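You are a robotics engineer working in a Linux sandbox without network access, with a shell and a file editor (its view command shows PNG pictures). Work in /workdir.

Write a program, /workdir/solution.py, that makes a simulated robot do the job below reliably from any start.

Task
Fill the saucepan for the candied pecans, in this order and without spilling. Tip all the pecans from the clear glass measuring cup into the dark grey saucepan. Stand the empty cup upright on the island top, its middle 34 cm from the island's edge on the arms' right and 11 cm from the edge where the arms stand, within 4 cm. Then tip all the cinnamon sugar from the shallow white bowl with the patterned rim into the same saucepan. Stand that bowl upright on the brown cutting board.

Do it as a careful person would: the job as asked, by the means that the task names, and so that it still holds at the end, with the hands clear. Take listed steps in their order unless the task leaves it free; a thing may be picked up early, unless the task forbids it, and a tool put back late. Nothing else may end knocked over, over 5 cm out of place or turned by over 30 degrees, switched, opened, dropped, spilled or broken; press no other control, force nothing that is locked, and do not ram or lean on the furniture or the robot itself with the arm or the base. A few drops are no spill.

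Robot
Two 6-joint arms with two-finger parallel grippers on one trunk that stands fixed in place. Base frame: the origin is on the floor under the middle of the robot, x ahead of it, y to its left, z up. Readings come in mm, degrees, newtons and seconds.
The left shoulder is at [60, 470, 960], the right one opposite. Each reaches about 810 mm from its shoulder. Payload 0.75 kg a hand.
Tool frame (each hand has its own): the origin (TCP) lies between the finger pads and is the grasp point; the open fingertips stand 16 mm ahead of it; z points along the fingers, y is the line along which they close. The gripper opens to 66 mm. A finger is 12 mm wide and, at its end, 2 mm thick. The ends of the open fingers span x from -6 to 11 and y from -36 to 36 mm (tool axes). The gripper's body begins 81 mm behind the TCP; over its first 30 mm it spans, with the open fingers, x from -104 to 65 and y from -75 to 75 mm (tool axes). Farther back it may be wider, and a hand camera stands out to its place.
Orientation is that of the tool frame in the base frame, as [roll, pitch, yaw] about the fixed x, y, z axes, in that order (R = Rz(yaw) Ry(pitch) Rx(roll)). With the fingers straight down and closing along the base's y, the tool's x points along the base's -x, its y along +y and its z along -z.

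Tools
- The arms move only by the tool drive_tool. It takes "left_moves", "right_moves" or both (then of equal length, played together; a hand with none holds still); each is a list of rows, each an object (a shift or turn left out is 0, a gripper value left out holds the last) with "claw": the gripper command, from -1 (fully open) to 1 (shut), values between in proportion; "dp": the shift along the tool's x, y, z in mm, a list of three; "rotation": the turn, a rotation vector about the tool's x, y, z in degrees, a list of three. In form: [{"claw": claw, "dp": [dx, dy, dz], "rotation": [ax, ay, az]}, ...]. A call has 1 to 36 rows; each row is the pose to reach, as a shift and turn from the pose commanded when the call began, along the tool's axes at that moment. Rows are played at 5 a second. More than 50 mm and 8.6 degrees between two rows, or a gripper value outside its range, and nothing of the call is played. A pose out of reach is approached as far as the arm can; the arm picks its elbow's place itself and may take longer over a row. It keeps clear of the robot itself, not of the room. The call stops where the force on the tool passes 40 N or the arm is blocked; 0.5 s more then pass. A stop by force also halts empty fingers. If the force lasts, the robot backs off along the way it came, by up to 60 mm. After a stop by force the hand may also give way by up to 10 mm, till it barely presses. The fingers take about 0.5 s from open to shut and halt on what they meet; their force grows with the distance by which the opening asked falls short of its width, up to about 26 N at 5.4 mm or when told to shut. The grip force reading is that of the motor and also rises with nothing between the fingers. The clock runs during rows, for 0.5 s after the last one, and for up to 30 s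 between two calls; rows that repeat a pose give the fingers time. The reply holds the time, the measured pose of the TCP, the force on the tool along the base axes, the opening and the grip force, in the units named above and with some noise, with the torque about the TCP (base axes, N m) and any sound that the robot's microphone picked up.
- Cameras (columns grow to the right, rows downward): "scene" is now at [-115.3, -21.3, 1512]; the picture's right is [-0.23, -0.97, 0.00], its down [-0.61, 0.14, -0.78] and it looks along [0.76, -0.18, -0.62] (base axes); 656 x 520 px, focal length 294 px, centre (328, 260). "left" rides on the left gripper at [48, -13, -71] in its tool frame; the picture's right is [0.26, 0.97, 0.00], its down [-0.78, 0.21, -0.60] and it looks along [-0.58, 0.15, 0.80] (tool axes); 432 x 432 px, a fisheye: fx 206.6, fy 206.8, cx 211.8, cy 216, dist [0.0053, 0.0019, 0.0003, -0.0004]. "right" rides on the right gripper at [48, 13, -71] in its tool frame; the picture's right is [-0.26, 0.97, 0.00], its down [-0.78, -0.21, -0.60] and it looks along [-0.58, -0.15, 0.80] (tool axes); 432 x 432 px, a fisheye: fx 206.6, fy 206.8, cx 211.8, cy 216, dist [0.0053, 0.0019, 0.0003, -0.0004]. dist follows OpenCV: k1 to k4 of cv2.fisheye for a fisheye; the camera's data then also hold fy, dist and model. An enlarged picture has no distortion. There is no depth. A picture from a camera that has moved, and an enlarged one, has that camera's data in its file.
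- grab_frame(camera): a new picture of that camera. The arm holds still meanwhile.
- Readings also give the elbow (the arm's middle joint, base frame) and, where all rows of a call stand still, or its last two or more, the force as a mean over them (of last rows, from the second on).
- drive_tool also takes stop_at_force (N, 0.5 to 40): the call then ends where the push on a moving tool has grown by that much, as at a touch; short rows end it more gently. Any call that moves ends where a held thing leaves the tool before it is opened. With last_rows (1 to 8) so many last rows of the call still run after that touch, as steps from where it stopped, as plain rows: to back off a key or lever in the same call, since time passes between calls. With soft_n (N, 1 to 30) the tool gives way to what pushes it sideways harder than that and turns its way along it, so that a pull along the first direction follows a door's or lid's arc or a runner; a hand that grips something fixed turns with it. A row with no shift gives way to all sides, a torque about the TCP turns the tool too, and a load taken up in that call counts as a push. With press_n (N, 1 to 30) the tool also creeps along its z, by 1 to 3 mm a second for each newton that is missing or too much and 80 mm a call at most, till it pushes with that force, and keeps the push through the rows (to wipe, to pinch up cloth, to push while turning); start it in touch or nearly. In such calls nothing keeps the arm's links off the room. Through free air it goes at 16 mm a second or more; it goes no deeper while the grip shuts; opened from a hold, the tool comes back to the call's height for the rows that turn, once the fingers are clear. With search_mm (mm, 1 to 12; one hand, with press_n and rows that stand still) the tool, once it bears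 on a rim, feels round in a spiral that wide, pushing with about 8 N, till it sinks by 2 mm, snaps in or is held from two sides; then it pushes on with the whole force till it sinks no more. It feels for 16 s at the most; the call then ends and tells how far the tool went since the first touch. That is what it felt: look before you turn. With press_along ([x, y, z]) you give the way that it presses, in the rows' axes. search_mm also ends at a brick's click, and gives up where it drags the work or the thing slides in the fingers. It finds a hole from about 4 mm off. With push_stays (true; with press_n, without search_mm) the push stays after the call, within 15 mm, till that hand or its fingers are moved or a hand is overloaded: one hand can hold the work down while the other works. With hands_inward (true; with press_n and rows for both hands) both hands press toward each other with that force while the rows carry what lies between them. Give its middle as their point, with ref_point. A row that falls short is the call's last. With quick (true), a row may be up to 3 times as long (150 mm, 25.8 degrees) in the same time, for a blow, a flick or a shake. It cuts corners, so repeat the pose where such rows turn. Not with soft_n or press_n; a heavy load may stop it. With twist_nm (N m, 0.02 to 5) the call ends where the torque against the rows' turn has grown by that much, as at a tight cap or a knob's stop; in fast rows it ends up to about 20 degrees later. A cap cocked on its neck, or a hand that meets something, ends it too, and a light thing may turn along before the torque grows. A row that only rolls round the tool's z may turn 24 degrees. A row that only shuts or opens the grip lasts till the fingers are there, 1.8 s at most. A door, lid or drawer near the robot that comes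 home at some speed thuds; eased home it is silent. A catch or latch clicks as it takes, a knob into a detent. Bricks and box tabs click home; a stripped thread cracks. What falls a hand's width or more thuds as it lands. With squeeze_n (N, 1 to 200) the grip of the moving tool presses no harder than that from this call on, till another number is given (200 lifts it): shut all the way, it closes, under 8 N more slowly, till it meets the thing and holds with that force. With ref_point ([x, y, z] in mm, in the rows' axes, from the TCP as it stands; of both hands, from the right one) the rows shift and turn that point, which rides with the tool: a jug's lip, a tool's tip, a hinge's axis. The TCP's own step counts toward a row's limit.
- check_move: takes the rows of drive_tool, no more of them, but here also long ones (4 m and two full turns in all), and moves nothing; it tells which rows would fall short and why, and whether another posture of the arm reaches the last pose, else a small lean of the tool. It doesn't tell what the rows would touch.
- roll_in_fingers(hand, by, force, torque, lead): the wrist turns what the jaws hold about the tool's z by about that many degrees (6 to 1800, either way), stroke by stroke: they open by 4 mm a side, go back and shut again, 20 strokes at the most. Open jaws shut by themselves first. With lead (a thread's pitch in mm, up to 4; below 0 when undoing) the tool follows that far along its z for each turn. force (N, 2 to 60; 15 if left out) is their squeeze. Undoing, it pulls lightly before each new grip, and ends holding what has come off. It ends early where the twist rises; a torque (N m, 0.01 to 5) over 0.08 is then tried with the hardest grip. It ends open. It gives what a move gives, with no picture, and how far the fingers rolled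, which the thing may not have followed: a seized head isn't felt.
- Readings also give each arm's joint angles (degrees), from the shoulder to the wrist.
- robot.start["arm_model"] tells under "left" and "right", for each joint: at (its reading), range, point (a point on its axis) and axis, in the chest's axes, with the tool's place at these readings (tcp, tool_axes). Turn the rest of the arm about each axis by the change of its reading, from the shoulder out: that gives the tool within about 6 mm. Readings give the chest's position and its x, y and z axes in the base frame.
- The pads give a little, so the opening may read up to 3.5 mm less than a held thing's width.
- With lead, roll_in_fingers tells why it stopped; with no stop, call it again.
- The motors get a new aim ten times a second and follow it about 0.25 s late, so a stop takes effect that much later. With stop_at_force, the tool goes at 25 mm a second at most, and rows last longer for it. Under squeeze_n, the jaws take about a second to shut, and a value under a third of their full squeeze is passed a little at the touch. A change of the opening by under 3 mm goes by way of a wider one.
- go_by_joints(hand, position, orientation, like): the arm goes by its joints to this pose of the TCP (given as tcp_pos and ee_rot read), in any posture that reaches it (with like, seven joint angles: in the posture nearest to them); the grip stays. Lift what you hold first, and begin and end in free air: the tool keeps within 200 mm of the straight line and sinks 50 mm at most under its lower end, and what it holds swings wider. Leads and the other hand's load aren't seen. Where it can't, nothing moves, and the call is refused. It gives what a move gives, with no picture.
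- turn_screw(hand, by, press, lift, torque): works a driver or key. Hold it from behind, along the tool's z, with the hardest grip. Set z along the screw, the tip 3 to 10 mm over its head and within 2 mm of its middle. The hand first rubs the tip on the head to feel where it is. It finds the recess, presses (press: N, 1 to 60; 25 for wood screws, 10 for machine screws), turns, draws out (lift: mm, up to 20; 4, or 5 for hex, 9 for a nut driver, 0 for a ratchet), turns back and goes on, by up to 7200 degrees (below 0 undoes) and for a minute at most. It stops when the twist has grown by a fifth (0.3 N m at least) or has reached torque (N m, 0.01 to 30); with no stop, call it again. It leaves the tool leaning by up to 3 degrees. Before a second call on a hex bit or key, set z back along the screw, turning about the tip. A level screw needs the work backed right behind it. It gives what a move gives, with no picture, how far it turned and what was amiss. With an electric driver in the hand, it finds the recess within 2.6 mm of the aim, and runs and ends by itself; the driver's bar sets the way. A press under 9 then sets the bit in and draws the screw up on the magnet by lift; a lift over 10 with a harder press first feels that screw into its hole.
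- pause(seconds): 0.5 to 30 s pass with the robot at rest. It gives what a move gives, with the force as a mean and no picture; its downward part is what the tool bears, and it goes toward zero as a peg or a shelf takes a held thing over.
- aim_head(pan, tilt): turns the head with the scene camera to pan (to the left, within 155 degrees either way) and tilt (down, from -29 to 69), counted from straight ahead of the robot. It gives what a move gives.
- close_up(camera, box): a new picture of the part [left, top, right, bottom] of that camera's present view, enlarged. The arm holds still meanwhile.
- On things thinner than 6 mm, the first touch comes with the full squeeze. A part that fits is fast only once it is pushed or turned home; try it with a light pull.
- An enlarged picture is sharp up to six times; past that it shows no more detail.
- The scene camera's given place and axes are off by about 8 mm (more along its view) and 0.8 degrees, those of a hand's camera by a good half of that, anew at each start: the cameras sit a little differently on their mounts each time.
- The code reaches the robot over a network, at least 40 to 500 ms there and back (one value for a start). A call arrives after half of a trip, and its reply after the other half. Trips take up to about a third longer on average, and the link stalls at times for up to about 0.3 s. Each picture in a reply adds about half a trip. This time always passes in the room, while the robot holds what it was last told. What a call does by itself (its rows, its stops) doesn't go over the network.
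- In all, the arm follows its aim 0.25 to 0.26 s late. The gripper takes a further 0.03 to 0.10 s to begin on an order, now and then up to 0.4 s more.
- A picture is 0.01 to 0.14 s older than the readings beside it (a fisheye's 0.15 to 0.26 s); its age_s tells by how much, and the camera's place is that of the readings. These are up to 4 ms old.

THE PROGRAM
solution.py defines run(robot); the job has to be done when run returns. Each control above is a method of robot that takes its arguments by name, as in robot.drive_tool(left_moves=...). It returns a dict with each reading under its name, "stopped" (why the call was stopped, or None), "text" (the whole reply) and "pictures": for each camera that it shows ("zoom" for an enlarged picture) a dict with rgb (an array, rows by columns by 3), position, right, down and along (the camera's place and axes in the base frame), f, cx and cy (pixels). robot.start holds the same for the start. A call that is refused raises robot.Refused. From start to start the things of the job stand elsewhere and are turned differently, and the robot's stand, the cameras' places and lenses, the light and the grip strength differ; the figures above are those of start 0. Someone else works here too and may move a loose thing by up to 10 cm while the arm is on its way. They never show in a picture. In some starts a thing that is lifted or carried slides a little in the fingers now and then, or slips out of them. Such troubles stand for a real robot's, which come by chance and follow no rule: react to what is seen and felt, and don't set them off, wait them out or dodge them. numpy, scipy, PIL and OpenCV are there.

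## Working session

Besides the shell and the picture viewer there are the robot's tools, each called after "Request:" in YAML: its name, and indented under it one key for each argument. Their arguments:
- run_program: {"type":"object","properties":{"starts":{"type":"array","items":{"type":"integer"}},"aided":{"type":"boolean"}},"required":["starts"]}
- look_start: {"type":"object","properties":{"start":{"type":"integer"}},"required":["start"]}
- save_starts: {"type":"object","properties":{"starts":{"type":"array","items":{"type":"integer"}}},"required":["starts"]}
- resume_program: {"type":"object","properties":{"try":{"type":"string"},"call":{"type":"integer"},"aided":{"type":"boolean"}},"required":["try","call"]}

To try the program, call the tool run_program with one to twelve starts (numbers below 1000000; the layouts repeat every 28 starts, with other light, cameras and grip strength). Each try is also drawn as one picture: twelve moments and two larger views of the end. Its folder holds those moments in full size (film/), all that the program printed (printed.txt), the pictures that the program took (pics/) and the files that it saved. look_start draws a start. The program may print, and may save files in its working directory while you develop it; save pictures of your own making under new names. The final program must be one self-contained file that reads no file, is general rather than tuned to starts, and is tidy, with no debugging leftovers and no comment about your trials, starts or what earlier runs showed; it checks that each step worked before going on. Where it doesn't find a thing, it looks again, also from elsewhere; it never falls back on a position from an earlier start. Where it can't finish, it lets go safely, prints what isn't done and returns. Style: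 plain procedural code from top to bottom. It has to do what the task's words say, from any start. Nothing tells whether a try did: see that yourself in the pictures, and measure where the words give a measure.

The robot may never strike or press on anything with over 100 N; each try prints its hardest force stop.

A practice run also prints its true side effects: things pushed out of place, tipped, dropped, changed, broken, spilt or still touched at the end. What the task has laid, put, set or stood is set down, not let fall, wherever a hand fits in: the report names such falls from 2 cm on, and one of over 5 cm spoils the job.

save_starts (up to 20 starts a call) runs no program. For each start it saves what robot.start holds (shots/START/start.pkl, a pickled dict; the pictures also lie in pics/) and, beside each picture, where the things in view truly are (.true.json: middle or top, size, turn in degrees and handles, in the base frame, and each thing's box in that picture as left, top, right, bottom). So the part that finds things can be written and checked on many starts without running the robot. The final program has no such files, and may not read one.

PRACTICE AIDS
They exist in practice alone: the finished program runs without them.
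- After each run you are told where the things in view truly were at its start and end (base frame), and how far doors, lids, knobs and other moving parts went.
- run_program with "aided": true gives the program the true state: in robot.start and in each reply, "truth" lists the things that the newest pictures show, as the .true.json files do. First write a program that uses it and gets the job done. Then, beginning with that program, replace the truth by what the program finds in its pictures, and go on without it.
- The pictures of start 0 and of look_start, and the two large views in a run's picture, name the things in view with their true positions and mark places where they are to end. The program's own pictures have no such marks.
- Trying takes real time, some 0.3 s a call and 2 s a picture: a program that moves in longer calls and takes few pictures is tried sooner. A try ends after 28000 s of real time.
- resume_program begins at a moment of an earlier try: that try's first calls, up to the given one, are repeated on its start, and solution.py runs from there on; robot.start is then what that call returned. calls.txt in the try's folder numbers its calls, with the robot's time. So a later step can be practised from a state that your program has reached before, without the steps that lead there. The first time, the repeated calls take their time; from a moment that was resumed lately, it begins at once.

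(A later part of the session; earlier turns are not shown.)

View /workdir/dev/m.png

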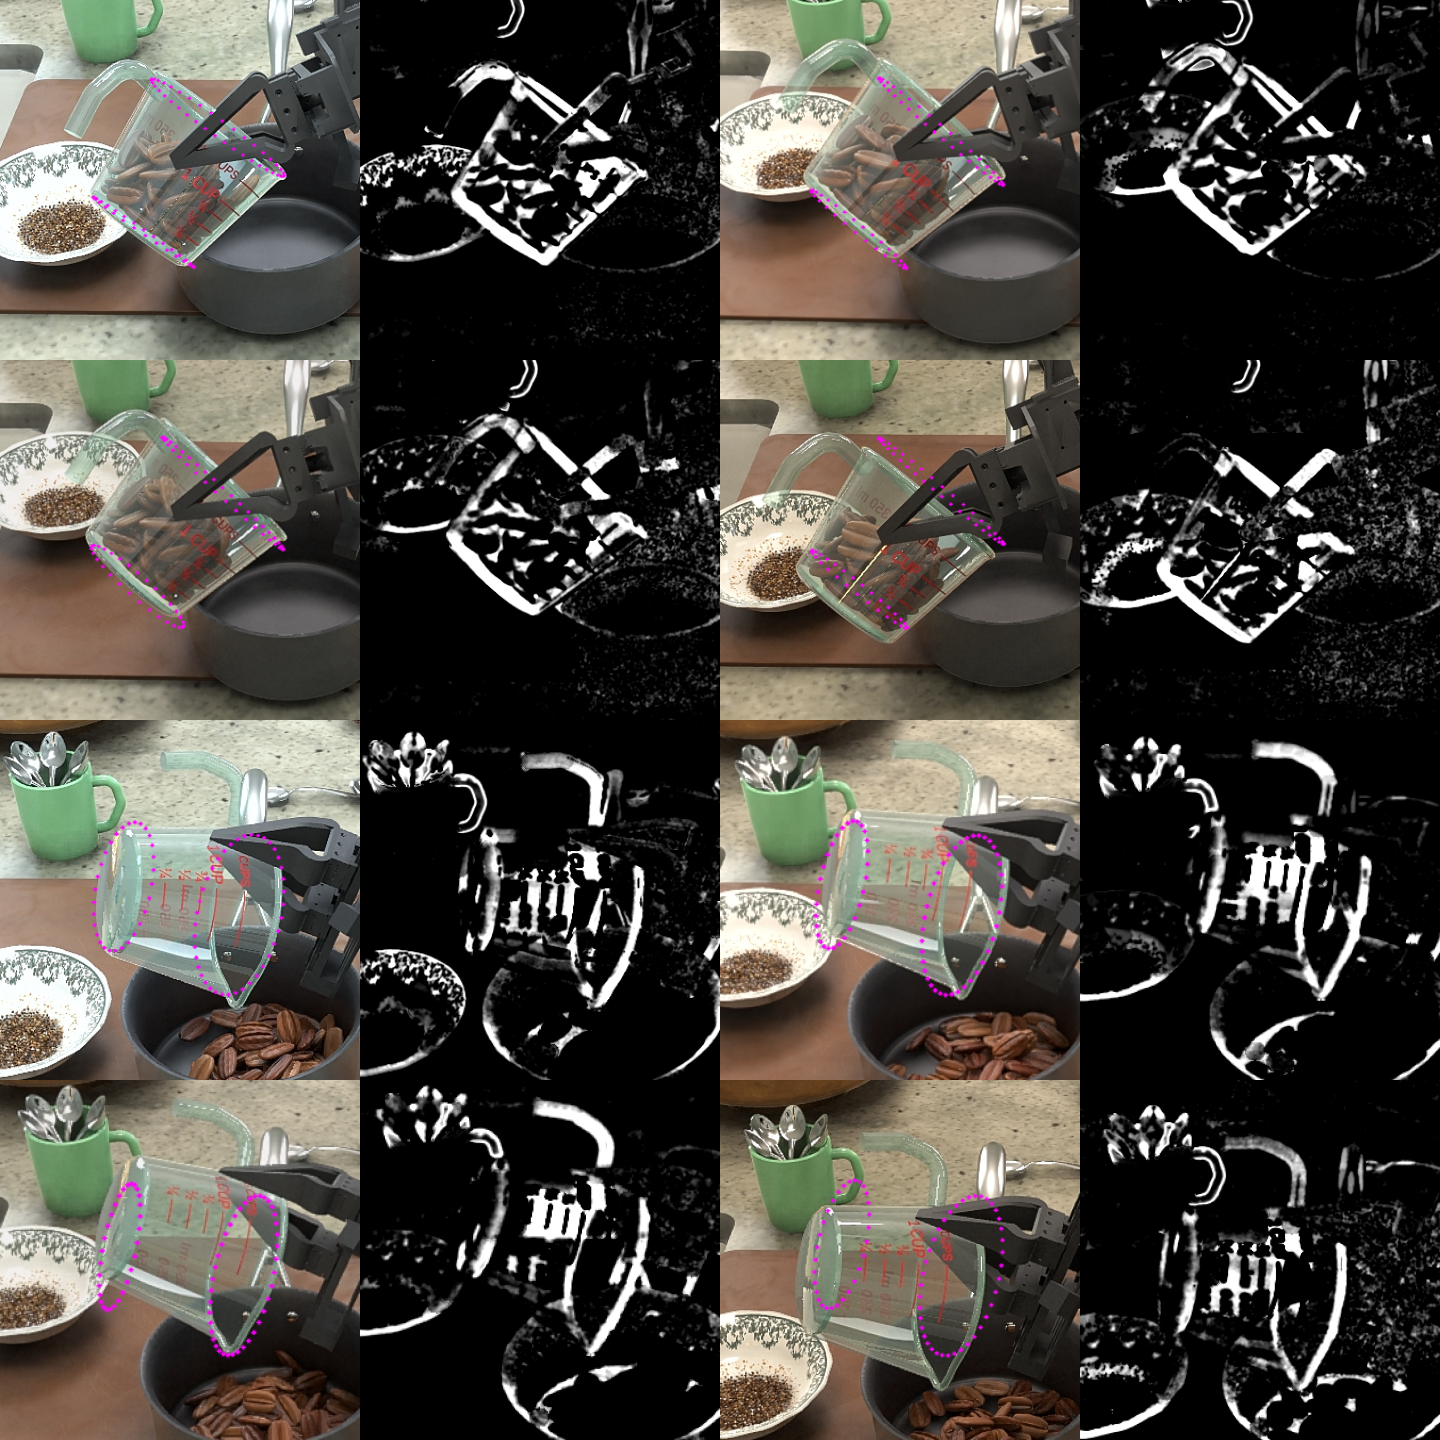

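```bash
cd /workdir; ls; ls dev src runs; wc -l src/*; cat dev/mk.sh; cat src/a_head.py src/b_geom.py src/c_arm.py
```

```text
__pycache__
dev
pics
runs
shots
solution.py
src
start0
dev:
body.py
core.py
d_stub.py
data.py
ds.py
ends.py
epi.py
exp1.py
exp2.py
exp3.py
exp4.py
exp5.py
exp6.py
exp7.py
exp8.py
exp9.py
expc.py
expp.py
goal.py
insp.py
kin.py
lg.py
lip.py
m.png
m0.png
m1.png
m_left.png
m_right.png
mk.sh
mont.py
mounts.pkl
o0.txt
o1.txt
ov.py
perr.py
pz.py
res.py
scan.py
showlog.py
t1.py
t10.py
t11.py
t12.py
t13.py
t14.py
t15.py
t16.py
t2.py
t20.py
t21.py
t3.py
t4.py
t5.py
t6.py
t7.py
t8.py
t9.py
tau.py
tplan.py

runs:
003_start0
004_start0
005_start0
006_start0
007_start0
008_start0
009_start0
009_start1
009_start2
010_start1
010_start3
010_start5
011_start1
012_start0
013_start0
014_start1
014_start10
014_start11
014_start12
014_start2
014_start3
014_start4
014_start5
014_start6
014_start7
014_start8
014_start9
015_start10
015_start13
015_start14
015_start15
015_start16
015_start17
015_start18
015_start19
015_start20
015_start21
015_start22
015_start23
016_start17
017_start10
018_start10
018_start17
018_start2
018_start20
019_start24
019_start25
019_start26
019_start27
019_start28
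019_start29
019_start30
019_start31
019_start32
019_start33
019_start38
019_start45
020_start0
020_start17
021_start1
021_start10
021_start2
021_start20
021_start3
021_start30
021_start31
021_start4
021_start45
021_start5
021_start6
021_start9
022_start31
023_start31
024_start31
025_start31
025_start48
026_start30
027_start30
028_start30
029_start30
030_start60
030_start63
030_start64
030_start66
030_start67
030_start68
030_start69
030_start70
030_start71
030_start73
030_start74
030_start76
031_start70

src:
a_head.py
b_geom.py
c_arm.py
d1_match.py
d2_look.py
e_plan.py
f_task.py
   61 src/a_head.py
   67 src/b_geom.py
  149 src/c_arm.py
  176 src/d1_match.py
  142 src/d2_look.py
  101 src/e_plan.py
  220 src/f_task.py
  916 total
#!/bin/bash
cd /workdir
case $1 in
stub) cat src/a_head.py src/b_geom.py src/c_arm.py dev/d_stub.py src/e_plan.py src/f_task.py dev/epi.py > solution.py;;
dev) cat src/*.py dev/epi.py > solution.py;;
final) cat src/*.py > solution.py;;
esac
python3 -m py_compile solution.py && wc -l solution.py
"""Tip the pecans and then the cinnamon sugar into the saucepan, and stand the empty vessels down.

Both vessels are wider than the gripper, so each is pinched by its wall. Lengths are in mm, angles in degrees.
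A vessel's frame has its origin in the middle of the rim and z up its axis; the cup's x points at its handle.
"""
import itertools

import cv2
import numpy as np
from scipy.optimize import least_squares
from scipy.spatial.transform import Rotation

X, Y, UP = np.eye(3)

# The kitchen and the job.
COUNTER_Z = 915.0
BOARD_Z, BOARD_HALF = 921.0, np.array([162.0, 222.0])
PAN_RIM_Z, PAN_RADIUS = 1006.0, 91.0
CUP_FROM_RIGHT, CUP_FROM_FRONT = 340.0, 110.0
CUP_MIDDLE = 18.0       # from its axis towards its handle
CUP = {
    'name': 'measuring cup', 'hand': 'right', 'radius': 55.5, 'height': 93.0, 'rim_z': 1008.0,
    'profile': [(57, 0), (43, -93)], 'extras': [(70, 0, -12), (98, 0, -30), (98, 0, -62), (-69, 0, 0)],
    'wall': 8.0, 'slant': 33.0, 'depth': 20.0, 'pinch_turn': -47.0, 'keep_off': [(0, 55), (180, 25)],
    'weight': 0.5, 'tilts': [35, 60, 80, 90, 100, 110, 122], 'throw': 44.0,
    'lip_turns': [(50, 15), (50, 0), (35, 0), (35, -15), (20, -15), (65, 25)], 'play': [0, 2.5, 22, 12, 35, 3],
    'landmark': "island's corner",
    'steps': ['tip all the pecans into the saucepan', 'stand the cup on the island top'],
}
BOWL = {
    'name': 'bowl', 'hand': 'left', 'radius': 73.0, 'height': 49.0, 'rim_z': 970.0,
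    'profile': [(78, 0), (58, -28), (35, -49)], 'extras': [],
    'wall': 35.0, 'slant': 0.0, 'depth': 17.0, 'pinch_turn': 0.0, 'keep_off': [],
    'weight': 0.3, 'tilts': [18, 36, 54, 70, 85, 100, 115], 'throw': 10.0,
    'lip_turns': [(55, 45), (70, 55)], 'play': [8, 2, 15, 10, 25, 6],
    'landmark': 'cutting board',
    'steps': ['tip all the cinnamon sugar into the saucepan', 'stand the bowl on the cutting board'],
}

# The arms.
REACH = 556.0           # shoulder to wrist; farther out, joint friction alone reads as an overload
EASY_REACH = 525.0
CLEARANCE = 24.0        # kept over the pan's rim
LIFTABLE = 1540.0       # the most leverage that a shoulder can still raise
FREE_SAG = np.array([0.0, 0.6, -0.3, 0.0, 0.0, 0.0])        # in stictions, as is the most that is believed
MOST_SAG = np.array([4.0, 2.2, 2.5, 6.0, 6.0, 6.0])
ATTEMPTS = 6
HEAD_VIEWS = [(0.0, 45.0), (-25.0, 50.0), (25.0, 50.0)]     # pan and tilt
LOOKOUT_Z = 1170.0
HALF_OPEN, SHUT = 0.0, 1.0
FOREARM_TO_TOOL = np.array([[0.0, 0, 1], [0, 1, 0], [-1, 0, 0]])
HAND_POINTS = np.array(
    [(x, y, z) for x in (-30, 30) for y in (-75, 75) for z in (-81, -111)]
    + [(x, y, z) for x, z in ((65, -60), (65, -95), (-104, -81), (-135, -110), (-135, -160)) for y in (-27, 27)]
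    + [(x, y, z) for x in (-35, 35) for y in (-35, 35) for z in (-150, -235)], float)


class Setback(Exception):
    """A step didn't work."""


# ---------------------------------------------------------------- geometry

def unit(v):
    return np.asarray(v, float) / np.linalg.norm(v)


def heading(deg):
    a = np.radians(deg)
    return np.stack([np.cos(a), np.sin(a), np.zeros_like(a, float)], -1)


def azimuth(v):
    return float(np.degrees(np.arctan2(v[1], v[0])))


def wrap(deg):
    return (deg + 180.0) % 360.0 - 180.0


def turn(axis, deg):
    return Rotation.from_rotvec(unit(axis) * deg, degrees=True).as_matrix()


def rotvec(R):
    return Rotation.from_matrix(R).as_rotvec(degrees=True)


def pose(R, p):
    T = np.eye(4)
    T[:3, :3], T[:3, 3] = R, p
    return T


def shifted(T, d):
    return pose(T[:3, :3], T[:3, 3] + d)


def rolled(T, deg):
    return pose(T[:3, :3] @ turn(UP, deg), T[:3, 3])


def carried(T, points):
    return np.asarray(points, float) @ T[:3, :3].T + T[:3, 3]


def gap(A, B):
    """Distance and angle between two poses."""
    return np.linalg.norm(A[:3, 3] - B[:3, 3]), np.linalg.norm(rotvec(A[:3, :3] @ B[:3, :3].T))


def leans(V):
    return V[2, 2] < np.cos(np.radians(15.0))


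def arc(radius, z, first, last, count):
    return radius * heading(np.linspace(first, last, count)) + z * UP


def circle(radius, z=0.0, count=36):
    return arc(radius, z, 0.0, 360.0 - 360.0 / count, count)


def outline(vessel):
    """Points on the outside of a vessel, in its frame."""
    return np.vstack([circle(r, z) for r, z in vessel['profile']] + [np.reshape(vessel['extras'], (-1, 3))])


# ---------------------------------------------------------------- arms

def describe_arm(start, hand):
    model, home = start['arm_model'][hand], tool_pose(start, hand)
    shoulder, elbow, wrist = (np.array(model['point'][i]) for i in (1, 3, 5))
    return {
        'hand': hand, 'shoulder': shoulder + start['chest position'],
        'links': [np.linalg.norm(a - b) for a, b in ((shoulder, elbow), (elbow, wrist), (wrist, model['tcp']))],
        'home': home, 'goal': home, 'aim': home, 'sag': FREE_SAG, 'hold': None, 'way_out': UP,
        'mount': mount_error(start, hand),
    }


def tool_pose(reply, hand):
    R = Rotation.from_euler('xyz', reply[hand + '_ee_rot'], degrees=True).as_matrix()
    return pose(R, reply[hand + '_tcp_pos'])


def wrist_offset(arm, T):
    return T[:3, 3] - arm['links'][2] * T[:3, 2] - arm['shoulder']


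def arm_angles(arm, T):
    """Swivel, shoulder, elbow, forearm roll, wrist bend and hand roll that put the tool at T."""
    upper, fore = arm['links'][:2]
    w = wrist_offset(arm, T)
    d = min(np.linalg.norm(w), upper + fore - 0.1)
    at_shoulder = np.degrees(np.arccos((d * d + upper ** 2 - fore ** 2) / (2 * d * upper)))
    at_wrist = np.degrees(np.arccos((d * d + fore ** 2 - upper ** 2) / (2 * d * fore)))
    rise = np.degrees(np.arctan2(w[2], np.hypot(w[0], w[1])))
    forearm = turn(UP, azimuth(w)) @ turn(Y, at_wrist - rise)
    wrist = Rotation.from_matrix(forearm.T @ T[:3, :3] @ FOREARM_TO_TOOL.T).as_euler('XYX', degrees=True)
    return np.r_[azimuth(w), rise + at_shoulder, at_shoulder + at_wrist, wrist]


def arm_pose(arm, q):
    upper = turn(UP, q[0]) @ turn(Y, -q[1])
    forearm = upper @ turn(Y, q[2])
    R = forearm @ Rotation.from_euler('XYX', q[3:], degrees=True).as_matrix() @ FOREARM_TO_TOOL
    return pose(R, arm['shoulder'] + np.array(arm['links']) @ [upper[:, 0], forearm[:, 0], R[:, 2]])


def on_wrist(arm, q, R):
    """The tool's pose with swivel, shoulder and elbow at q and the tool turned as R."""
    straight = arm_pose(arm, np.r_[q[:3], 0.0, 0.0, 0.0])
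    return pose(R, straight[:3, 3] + arm['links'][2] * (R[:, 2] - straight[:3, 2]))


def steps(arm, A, B, mm, deg):
    """The way from A to B in pieces of about mm and deg, with swivel, shoulder and elbow turning evenly."""
    far, angle = gap(A, B)
    count = max(1, int(np.ceil(max(far / mm, angle / deg))))
    qa, qb, spin = arm_angles(arm, A), arm_angles(arm, B), Rotation.from_matrix(B[:3, :3] @ A[:3, :3].T).as_rotvec()
    return [on_wrist(arm, qa + s * (qb - qa), Rotation.from_rotvec(s * spin).as_matrix() @ A[:3, :3])
            for s in np.arange(1, count + 1) / count]


def strain(arm, poses):
    """By how many degrees the poses ask for an awkward wrist: 0 if they are all comfortable."""
    q = np.array([arm_angles(arm, T) for T in poses])
    return max(0.0, 20 - q[:, 4].min(), q[:, 4].max() - 116, np.abs(q[:, [3, 5]]).max() - 162)


def within_reach(arm, T, reach=EASY_REACH):
    """T, drawn level towards the shoulder as far as it is beyond reach."""
    w = wrist_offset(arm, T)
    beyond = np.hypot(w[0], w[1]) - np.sqrt(max(reach ** 2 - w[2] ** 2, 0.0))
    return shifted(T, -max(beyond, 0.0) * heading(azimuth(w)))


def stiction(arm, T):
    """How far each joint's command must lead before the joint moves."""
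    lever = np.linalg.norm((T[:3, 3] - arm['shoulder'])[:2])
    return np.array([0.15, 0.0022 * lever, 0.55, 0.4, 0.3, 0.3])


def here(bot, arm):
    return tool_pose(bot['now'], arm['hand'])


def held_pose(bot, arm):
    return here(bot, arm) @ np.linalg.inv(arm['hold']['grip'])


def play(bot, arm, aims, claw=None):
    """Send commanded poses to the arm. Returns why it stopped early, or None."""
    aims = [T for A, B in zip([arm['aim']] + aims, aims) for T in steps(arm, A, B, 40.0, 8.4)]
    for first in range(0, len(aims), 36):
        chunk = aims[first:first + 36]
        rows = []
        for T in chunk:
            D = np.linalg.inv(arm['aim']) @ T
            rows.append({'dp': D[:3, 3].tolist(), 'rotation': rotvec(D[:3, :3]).tolist()})
            if claw is not None:
                rows[-1]['claw'] = claw
        bot['now'] = bot['robot'].drive_tool(**{arm['hand'] + '_moves': rows})
        if bot['now']['stopped'] or 'out of reach' in bot['now']['text']:
            arm['aim'] = arm['goal'] = here(bot, arm)
            return bot['now']['stopped'] or 'at the end of its reach'
        arm['aim'] = chunk[-1]
    return None


def glide(bot, arm, path, mm=25.0, deg=6.0, claw=None, correct=True):
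    """Take the tool along the path, with each joint's command leading by its sag and its stiction.

    With correct, the move starts from where the tool has really got to, and the sag is learnt from where it ends.
    """
    origin = here(bot, arm) if correct else arm['goal']
    q, way, aims = arm_angles(arm, origin), np.zeros(6), []
    for T in [T for A, B in zip([origin] + path, path) for T in steps(arm, A, B, mm, deg)]:
        q_before, q = q, arm_angles(arm, T)
        way = np.clip(0.6 * way + wrap(q - q_before) / 0.2, -1, 1)
        aims.append(arm_pose(arm, q + stiction(arm, T) * (arm['sag'] + way)))
    arm['goal'] = path[-1]
    stopped = play(bot, arm, aims, claw)
    if correct and not stopped:
        lag = wrap(arm_angles(arm, arm['aim']) - arm_angles(arm, here(bot, arm)))
        arm['sag'] = np.clip(lag / stiction(arm, arm['goal']) - way, -MOST_SAG, MOST_SAG)
    return stopped


def move(bot, arm, path, tries=1, **pace):
    """Glide along the path. In free air, where only the joints' friction can stop the arm, give it several tries."""
    for _ in range(tries):
        origin = here(bot, arm)
        stopped = glide(bot, arm, path, **pace)
        if not stopped:
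            return
        if 'force' not in stopped:
            break
        path = [T for A, B in zip([origin] + path, path) for T in steps(arm, A, B, 20.0, 6.0)]
        path = path[int(np.argmin([np.dot(gap(T, here(bot, arm)), (1, 3)) for T in path])):]
    raise Setback(f"the {arm['hand']} arm was {stopped}")


def settle(bot, arm, T, within):
    """Correct the tool's place till it is that near to T; tells whether it is about there."""
    for _ in range(3):
        if gap(T, here(bot, arm))[0] < within or glide(bot, arm, [T], mm=8):
            break
    return gap(T, here(bot, arm))[0] < 2 * within


def set_claw(bot, arm, claw):
    play(bot, arm, [arm['aim']] * 4, claw)
    return bot['now'][arm['hand'] + '_gripper_width']
```

```bash
cd /workdir; cat src/e_plan.py src/f_task.py
```

```text
# ---------------------------------------------------------------- planning

def inward(vessel, bearing):
    """The way down the vessel's wall at that bearing."""
    wall = np.radians(vessel['wall'])
    return -np.cos(wall) * UP - np.sin(wall) * heading(bearing)


def pinch(vessel, bearing):
    """The tool's pose in the vessel's frame for a pinch on the wall at that bearing."""
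    down, along = inward(vessel, bearing), heading(bearing - 90.0)
    slant = np.radians(vessel['slant'])
    y, z = np.cross(along, down), np.cos(slant) * down + np.sin(slant) * along
    centring = 0.5 * vessel['depth'] * np.tan(slant) - 4 * np.sin(slant)
    place = vessel['radius'] * heading(bearing) + vessel['depth'] * down + centring * along
    return pose(np.c_[np.cross(y, z), y, z], place)


def choose_pinch(arm, vessel, V):
    """The bearing and the pinch: on the shoulder's side, clear of handle and spout, and not where the rim dips.

    A leaning vessel is only stood up with it, so then the hand may also be turned over.
    """
    wanted = azimuth(arm['shoulder'] - V[:3, 3]) + vessel['pinch_turn'] - azimuth(V[:3, 0])
    bearings = sorted(range(0, 360, 3), key=lambda b: abs(wrap(b - wanted)))
    for bearing, roll in itertools.product(bearings, (0, 180) if leans(V) else (0,)):
        grip = rolled(pinch(vessel, bearing), roll)
        G = V @ grip
        free = all(abs(wrap(bearing - at)) >= by for at, by in vessel['keep_off'])
        high = V[2, :3] @ heading(bearing) > -0.15 and carried(G, HAND_POINTS)[:, 2].min() > BOARD_Z + 15.0
        easy = strain(arm, [G]) == 0 and abs(arm_angles(arm, G)[5]) < 130.0
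        if free and high and easy and np.linalg.norm(wrist_offset(arm, G)) < REACH + 25:
            return bearing, grip
    raise Setback(f"the {vessel['name']} is out of reach")


def pour_pose(arm, hold, pan, tilt, lip_turn, swing):
    """The tool's pose that tips the vessel by tilt with its lip low over the pan, as nearly as the arm reaches.

    lip_turn takes the lip round the rim, from opposite the pinch towards the hand's camera.
    swing takes the wrist round the lip, from the line to the shoulder.
    """
    vessel, grip = hold['vessel'], hold['grip']
    lip_bearing = hold['bearing'] + 180.0 - lip_turn
    tipped = turn(Y, tilt) @ turn(UP, -lip_bearing)
    V = pose(tipped, -tipped @ (vessel['radius'] * heading(lip_bearing)))
    direction = azimuth(arm['shoulder'] - pan) + swing - azimuth(carried(V @ grip, -arm['links'][2] * UP))
    V = pose(turn(UP, direction), pan - vessel['throw'] * heading(direction)) @ V
    lowest = min(carried(V, outline(vessel))[:, 2].min(), carried(V @ grip, HAND_POINTS)[:, 2].min())
    reach = EASY_REACH if tilt == vessel['tilts'][0] else REACH
    return within_reach(arm, shifted(V, (pan[2] + CLEARANCE - lowest) * UP) @ grip, reach)


def landing(hold, T, pan):
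    """With the tool at T: how far from the pan's middle the contents come down, and from how high over its rim."""
    V = T @ np.linalg.inv(hold['grip'])
    rim = carried(V, circle(hold['vessel']['radius'], count=90))
    miss = rim[rim[:, 2].argmin()] + hold['vessel']['throw'] * heading(azimuth(V[:3, 2])) - pan
    return np.linalg.norm(miss[:2]), miss[2]


def leverage(arm, hold, T):
    """The shoulder's load with the tool at T: the level distances of elbow, wrist, hand and vessel, by weight."""
    q = arm_angles(arm, T)
    middle = carried(T @ np.linalg.inv(hold['grip']), -0.5 * hold['vessel']['height'] * UP)
    masses = np.vstack([carried(T, [-arm['links'][2] * UP, -110.0 * UP]), middle]) - arm['shoulder']
    return arm['links'][0] * np.cos(np.radians(q[1])) + masses @ heading(q[0]) @ [1, 1, hold['vessel']['weight']]


def plan_pour(arm, hold, pan):
    """The tool's poses for the vessel's tilts. Where the shoulder is too weak to rise, it only sinks."""
    tilts = hold['vessel']['tilts']
    best, least = None, np.inf
    for lip_turns, swing in itertools.product(hold['vessel']['lip_turns'], range(-60, 61, 10)):
        turns = np.interp(tilts, [tilts[1], tilts[-2]], lip_turns)
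        poses = [pour_pose(arm, hold, pan, tilt, lip_turn, swing) for tilt, lip_turn in zip(tilts, turns)]
        q = np.array([arm_angles(arm, T) for T in poses])
        if leverage(arm, hold, poses[-2]) > LIFTABLE:
            q[:, 1] = np.maximum.accumulate(q[::-1, 1])[::-1]
            poses = [on_wrist(arm, angles, T[:3, :3]) for angles, T in zip(q, poses)]
        miss, fall = np.array([landing(hold, T, pan) for T in poses[3:]]).T
        winding = np.abs(np.diff(q[:, 3:], axis=0)).sum()
        stretch = np.mean([max(np.linalg.norm(wrist_offset(arm, T)) - EASY_REACH, 0.0) for T in poses])
        cost = miss.mean() + 0.6 * fall.mean() + 0.2 * stretch + 0.04 * winding + 3 * strain(arm, poses)
        if miss.max() < 50.0 and strain(arm, poses) < 8.0 and cost < least:
            best, least = poses, cost
    if best is None:
        raise Setback('the saucepan is out of reach')
    return best


def plan_return(arm, hold, T, poised):
    """From T back to the pour's first pose: swing the hand inwards till the shoulder can lift, rise, bend the elbow."""
    q, q_poised = arm_angles(arm, T), arm_angles(arm, poised)
    side = np.sign(wrap(azimuth(T[:3, 2]) - q[0]))
    swung = [on_wrist(arm, q, turn(UP, side * swing) @ T[:3, :3]) for swing in range(0, 81, 10)]
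    folded = next((F for F in swung if leverage(arm, hold, F) < LIFTABLE), swung[-1])
    risen = on_wrist(arm, q + [0, 4, 0, 0, 0, 0], folded[:3, :3])
    return [folded, risen, on_wrist(arm, [*q_poised[:2], min(q[2], q_poised[2])], poised[:3, :3]), poised]


# ---------------------------------------------------------------- the job

def bring(bot, arm, path, **pace):
    """Take the held vessel through these poses."""
    move(bot, arm, [within_reach(arm, V @ arm['hold']['grip'], REACH) for V in path], tries=5, **pace)


def is_holding(bot, arm):
    return arm['hold'] is not None and bot['now'][arm['hand'] + '_gripper_width'] > 1.2


def check_hold(bot, arm):
    """Measure how the vessel sits in the fingers now, and make sure that it sits well."""
    hold = arm['hold']
    vessel = hold['vessel']
    if not is_holding(bot, arm):
        raise Setback(f"the {vessel['name']} has left the fingers")
    if bot['now'][arm['hand'] + '_gripper_width'] > hold['width'] + 4.0:
        raise Setback(f"the {vessel['name']} is prying the fingers apart")
    seen = measure_grip(bot, arm)
    depth = -hold['grip'][2, 3] / np.cos(np.radians(vessel['wall']))
    if not seen or depth < vessel['depth'] - 10.0 or gap(hold['grip'], hold['pinch'])[1] > 22.0:
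        raise Setback(f"the {vessel['name']} is sliding out of the fingers")


def hover_over(bot, arm, vessel):
    """Bring the open hand over the vessel, seeking that anew if it has been moved. Returns its pose."""
    for _ in range(4):
        V = find(bot, arm, vessel['name'])
        view = shifted(V @ choose_pinch(arm, vessel, V)[1], 105.0 * UP)
        move(bot, arm, [within_reach(arm, view, REACH)], tries=3, mm=35, deg=8, claw=HALF_OPEN)
        V = see_vessel(bot, arm, vessel, V, 45.0)
        if V is not None:
            return V
        move(bot, arm, [arm['home']], tries=3, mm=35, deg=8)
    raise Setback(f"the hand's camera doesn't find the {vessel['name']}")


def pick_up(bot, arm, vessel):
    V = hover_over(bot, arm, vessel)
    if vessel is CUP:
        align_cameras(bot, vessel, V)
    bearing, grip = choose_pinch(arm, vessel, V)
    down = inward(vessel, bearing)
    poised = V @ shifted(grip, -58.0 * down)
    move(bot, arm, [poised], mm=15)
    settle(bot, arm, poised, 4.0)
    V = see_vessel(bot, arm, vessel, V, 20.0)
    if V is None:
        raise Setback(f"the {vessel['name']} isn't under the fingers any more")
    arm['way_out'] = -V[:3, :3] @ down
    if not settle(bot, arm, V @ shifted(grip, -52.0 * down), 3.0):
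        raise Setback(f"the hand can't be lined up with the {vessel['name']}")
    move(bot, arm, [V @ shifted(grip, -15.0 * down)], mm=10)
    move(bot, arm, [V @ grip], mm=6)
    settle(bot, arm, V @ grip, 3.0)
    arm['hold'] = {'vessel': vessel, 'bearing': bearing, 'pinch': grip, 'grip': grip, 'rest': V, 'model': None,
                   'width': min(set_claw(bot, arm, SHUT), 9.0)}
    if leans(V):
        upright = Rotation.align_vectors([UP], [V[:3, 2]])[0].as_matrix() @ V[:3, :3]
        arm['hold']['rest'] = pose(upright, goal_place(bot, vessel, pose(upright, [*V[:2, 3], vessel['rim_z']])))
        raise Setback(f"the {vessel['name']} has to be stood upright first")
    check_hold(bot, arm)


def lift(bot, arm, height):
    """Raise the held vessel off its stand, making sure on the way that the pinch holds."""
    for up in np.linspace(0.0, height, int(np.ceil(height / 35.0)) + 1)[1:]:
        bring(bot, arm, [shifted(arm['hold']['rest'], up * UP)], mm=12)
        check_hold(bot, arm)


def tip_out(bot, arm):
    """Empty the held vessel into the pan and bring it back upright to where it was."""
    hold, way_back = arm['hold'], [arm['goal']]
    pan = bot['pan'] = find(bot, arm, 'saucepan')[:3, 3]
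    plan = plan_pour(arm, hold, pan)
    try:
        move(bot, arm, plan[:1], tries=5, mm=20, deg=4)
        check_hold(bot, arm)
        plan = plan_pour(arm, hold, pan)
        way_back.insert(0, plan[0])
        move(bot, arm, plan[:2], tries=5, mm=12, deg=3)
        check_hold(bot, arm)
        if pan_has_moved(bot, pan):
            raise Setback('the saucepan has been moved')
        move(bot, arm, plan[2:3], tries=5, mm=10, deg=3, correct=False)
        move(bot, arm, plan[3:], tries=5, mm=10, deg=1.5, correct=False)
        rocked = [rolled(plan[-1], roll) for roll in (6, -6, 6, -6, 0)]
        move(bot, arm, rocked, tries=2, deg=6.0, correct=False)
        bot['now'] = bot['robot'].pause(seconds=1.0)
    finally:
        if is_holding(bot, arm):
            if len(way_back) > 1:
                way_back[:1] = plan_return(arm, hold, arm['goal'], way_back[0])
            for T in way_back:
                move(bot, arm, [T], tries=5, mm=15, deg=4, correct=T is way_back[-1])


def goal_place(bot, vessel, V):
    """Where the middle of the rim is to stand, for a vessel that has stood at V."""
    if vessel is CUP:
        middle = carried(bot['landmark'], [CUP_FROM_FRONT, CUP_FROM_RIGHT, 0.0])
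        return np.array([*(middle - CUP_MIDDLE * V[:3, 0])[:2], V[2, 3]])
    x, y = BOARD_HALF - vessel['radius'] - 12.0
    spots = carried(bot['landmark'], np.mgrid[-x:x:41j, -y:y:61j, 0:1].reshape(3, -1).T)[:, :2]
    spots = spots[np.linalg.norm(spots - bot['pan'][:2], axis=1) > PAN_RADIUS + vessel['radius'] + 30.0]
    return np.array([*spots[np.linalg.norm(spots - V[:2, 3], axis=1).argmin()], V[2, 3]])


def check_placed(bot, arm, vessel):
    bot['landmark'] = find(bot, arm, vessel['landmark'])
    V = find(bot, arm, vessel['name'])
    if leans(V) or np.linalg.norm(goal_place(bot, vessel, V) - V[:3, 3]) > 24.0:
        raise Setback(f"the {vessel['name']} doesn't stand at its place")


def feel_for_surface(bot, arm, level):
    """Lower the held vessel till the hand stops following. Near the surface's level, less proof of that is enough."""
    vessel, lagging = arm['hold']['vessel'], 0.0
    while held_pose(bot, arm)[2, 3] > level + vessel['height'] - 30.0:
        before = here(bot, arm)
        if glide(bot, arm, [shifted(arm['goal'], -8.0 * UP)], mm=4.1, correct=False):
            return
        sunk = before[2, 3] - here(bot, arm)[2, 3]
        lagging = 0.0 if sunk > 6.0 else lagging + 8.0 - sunk
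        if lagging > (6.0 if carried(held_pose(bot, arm), outline(vessel))[:, 2].min() < level + 6.0 else 13.0):
            return
    raise Setback(f"there is nothing under the {vessel['name']}")


def set_down(bot, arm, place):
    """Stand the held vessel with the middle of its rim at that place, feeling for the surface, and let go."""
    hold = arm['hold']
    V = pose(hold['rest'][:3, :3], place)
    now = held_pose(bot, arm)
    height = now[2, 3] - place[2]
    if np.linalg.norm(now[:2, 3] - place[:2]) > 25.0:
        bring(bot, arm, [shifted(now, max(30.0 - height, 0.0) * UP), shifted(V, max(height, 30.0) * UP)], mm=20)
    if held_pose(bot, arm)[2, 3] - place[2] > 22.0:
        bring(bot, arm, [shifted(V, 22.0 * UP)], mm=15)
        settle(bot, arm, shifted(V, 22.0 * UP) @ hold['grip'], 4.0)
    feel_for_surface(bot, arm, place[2] - hold['vessel']['height'])
    arm['way_out'] = -V[:3, :3] @ inward(hold['vessel'], hold['bearing'])
    withdraw(bot, arm)


def withdraw(bot, arm):
    """Open the fingers and take them up, off whatever is between them."""
    T = here(bot, arm)
    arm.update(hold=None, sag=FREE_SAG, goal=T)
    glide(bot, arm, [T], correct=False)
    set_claw(bot, arm, HALF_OPEN)
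    glide(bot, arm, [shifted(T, 25.0 * arm['way_out'])], mm=8)
    glide(bot, arm, [shifted(T, 60.0 * arm['way_out'])], mm=12)
    T = shifted(T, 60.0 * arm['way_out'])
    glide(bot, arm, [within_reach(arm, shifted(T, max(1100.0 - T[2, 3], 0.0) * UP))])


def let_go(bot, arm):
    """After a setback: stand whatever is held back where it came from, and take the hand away."""
    hold = arm['hold']
    if is_holding(bot, arm):
        low = shifted(hold['rest'] @ hold['pinch'], 35.0 * UP)
        if here(bot, arm)[2, 3] > low[2, 3]:
            glide(bot, arm, [low], mm=20)
    if is_holding(bot, arm):
        measure_grip(bot, arm)
        set_down(bot, arm, hold['rest'][:3, 3])
    else:
        withdraw(bot, arm)
    glide(bot, arm, [arm['home']], mm=35, deg=8)


def empty_into_pan(bot, arm):
    """Tip the held vessel out, a second time if need be. Tells whether it then looks empty."""
    vessel = arm['hold']['vessel']
    lift(bot, arm, PAN_RIM_Z + CLEARANCE + vessel['height'] - vessel['rim_z'] + 8.0)
    for _ in range(2):
        tip_out(bot, arm)
        check_hold(bot, arm)
        if is_empty(bot, arm):
            return True
    return False


def serve(bot, arm, vessel, todo):
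    """Empty one vessel into the pan and stand it at its place, striking each step that has worked off the list."""
    poured = False
    for attempt in range(ATTEMPTS):
        try:
            if attempt:
                let_go(bot, arm)
            bot['landmark'] = find(bot, arm, vessel['landmark'])
            pick_up(bot, arm, vessel)
            if poured:
                lift(bot, arm, 30.0)
            elif empty_into_pan(bot, arm):
                todo.remove(vessel['steps'][0])
            poured = True
            set_down(bot, arm, goal_place(bot, vessel, arm['hold']['rest']))
            move(bot, arm, [arm['home']], tries=3, mm=35, deg=8)
            check_placed(bot, arm, vessel)
            todo.remove(vessel['steps'][1])
            return
        except Setback as setback:
            print(f'Setback: {setback}.')
    let_go(bot, arm)
    raise Setback(f"the {vessel['name']} has had all its attempts")


def run(robot):
    bot = {'robot': robot, 'now': robot.start, 'view': None, 'offset': np.zeros(3)}
    todo = CUP['steps'] + BOWL['steps']
    try:
        for vessel in (CUP, BOWL):
            serve(bot, describe_arm(robot.start, vessel['hand']), vessel, todo)
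    except (Setback, robot.Refused) as setback:
        print(f'Giving up, as {setback}.')
    print(f"Not done: {'; '.join(todo)}." if todo else 'Done.')
```

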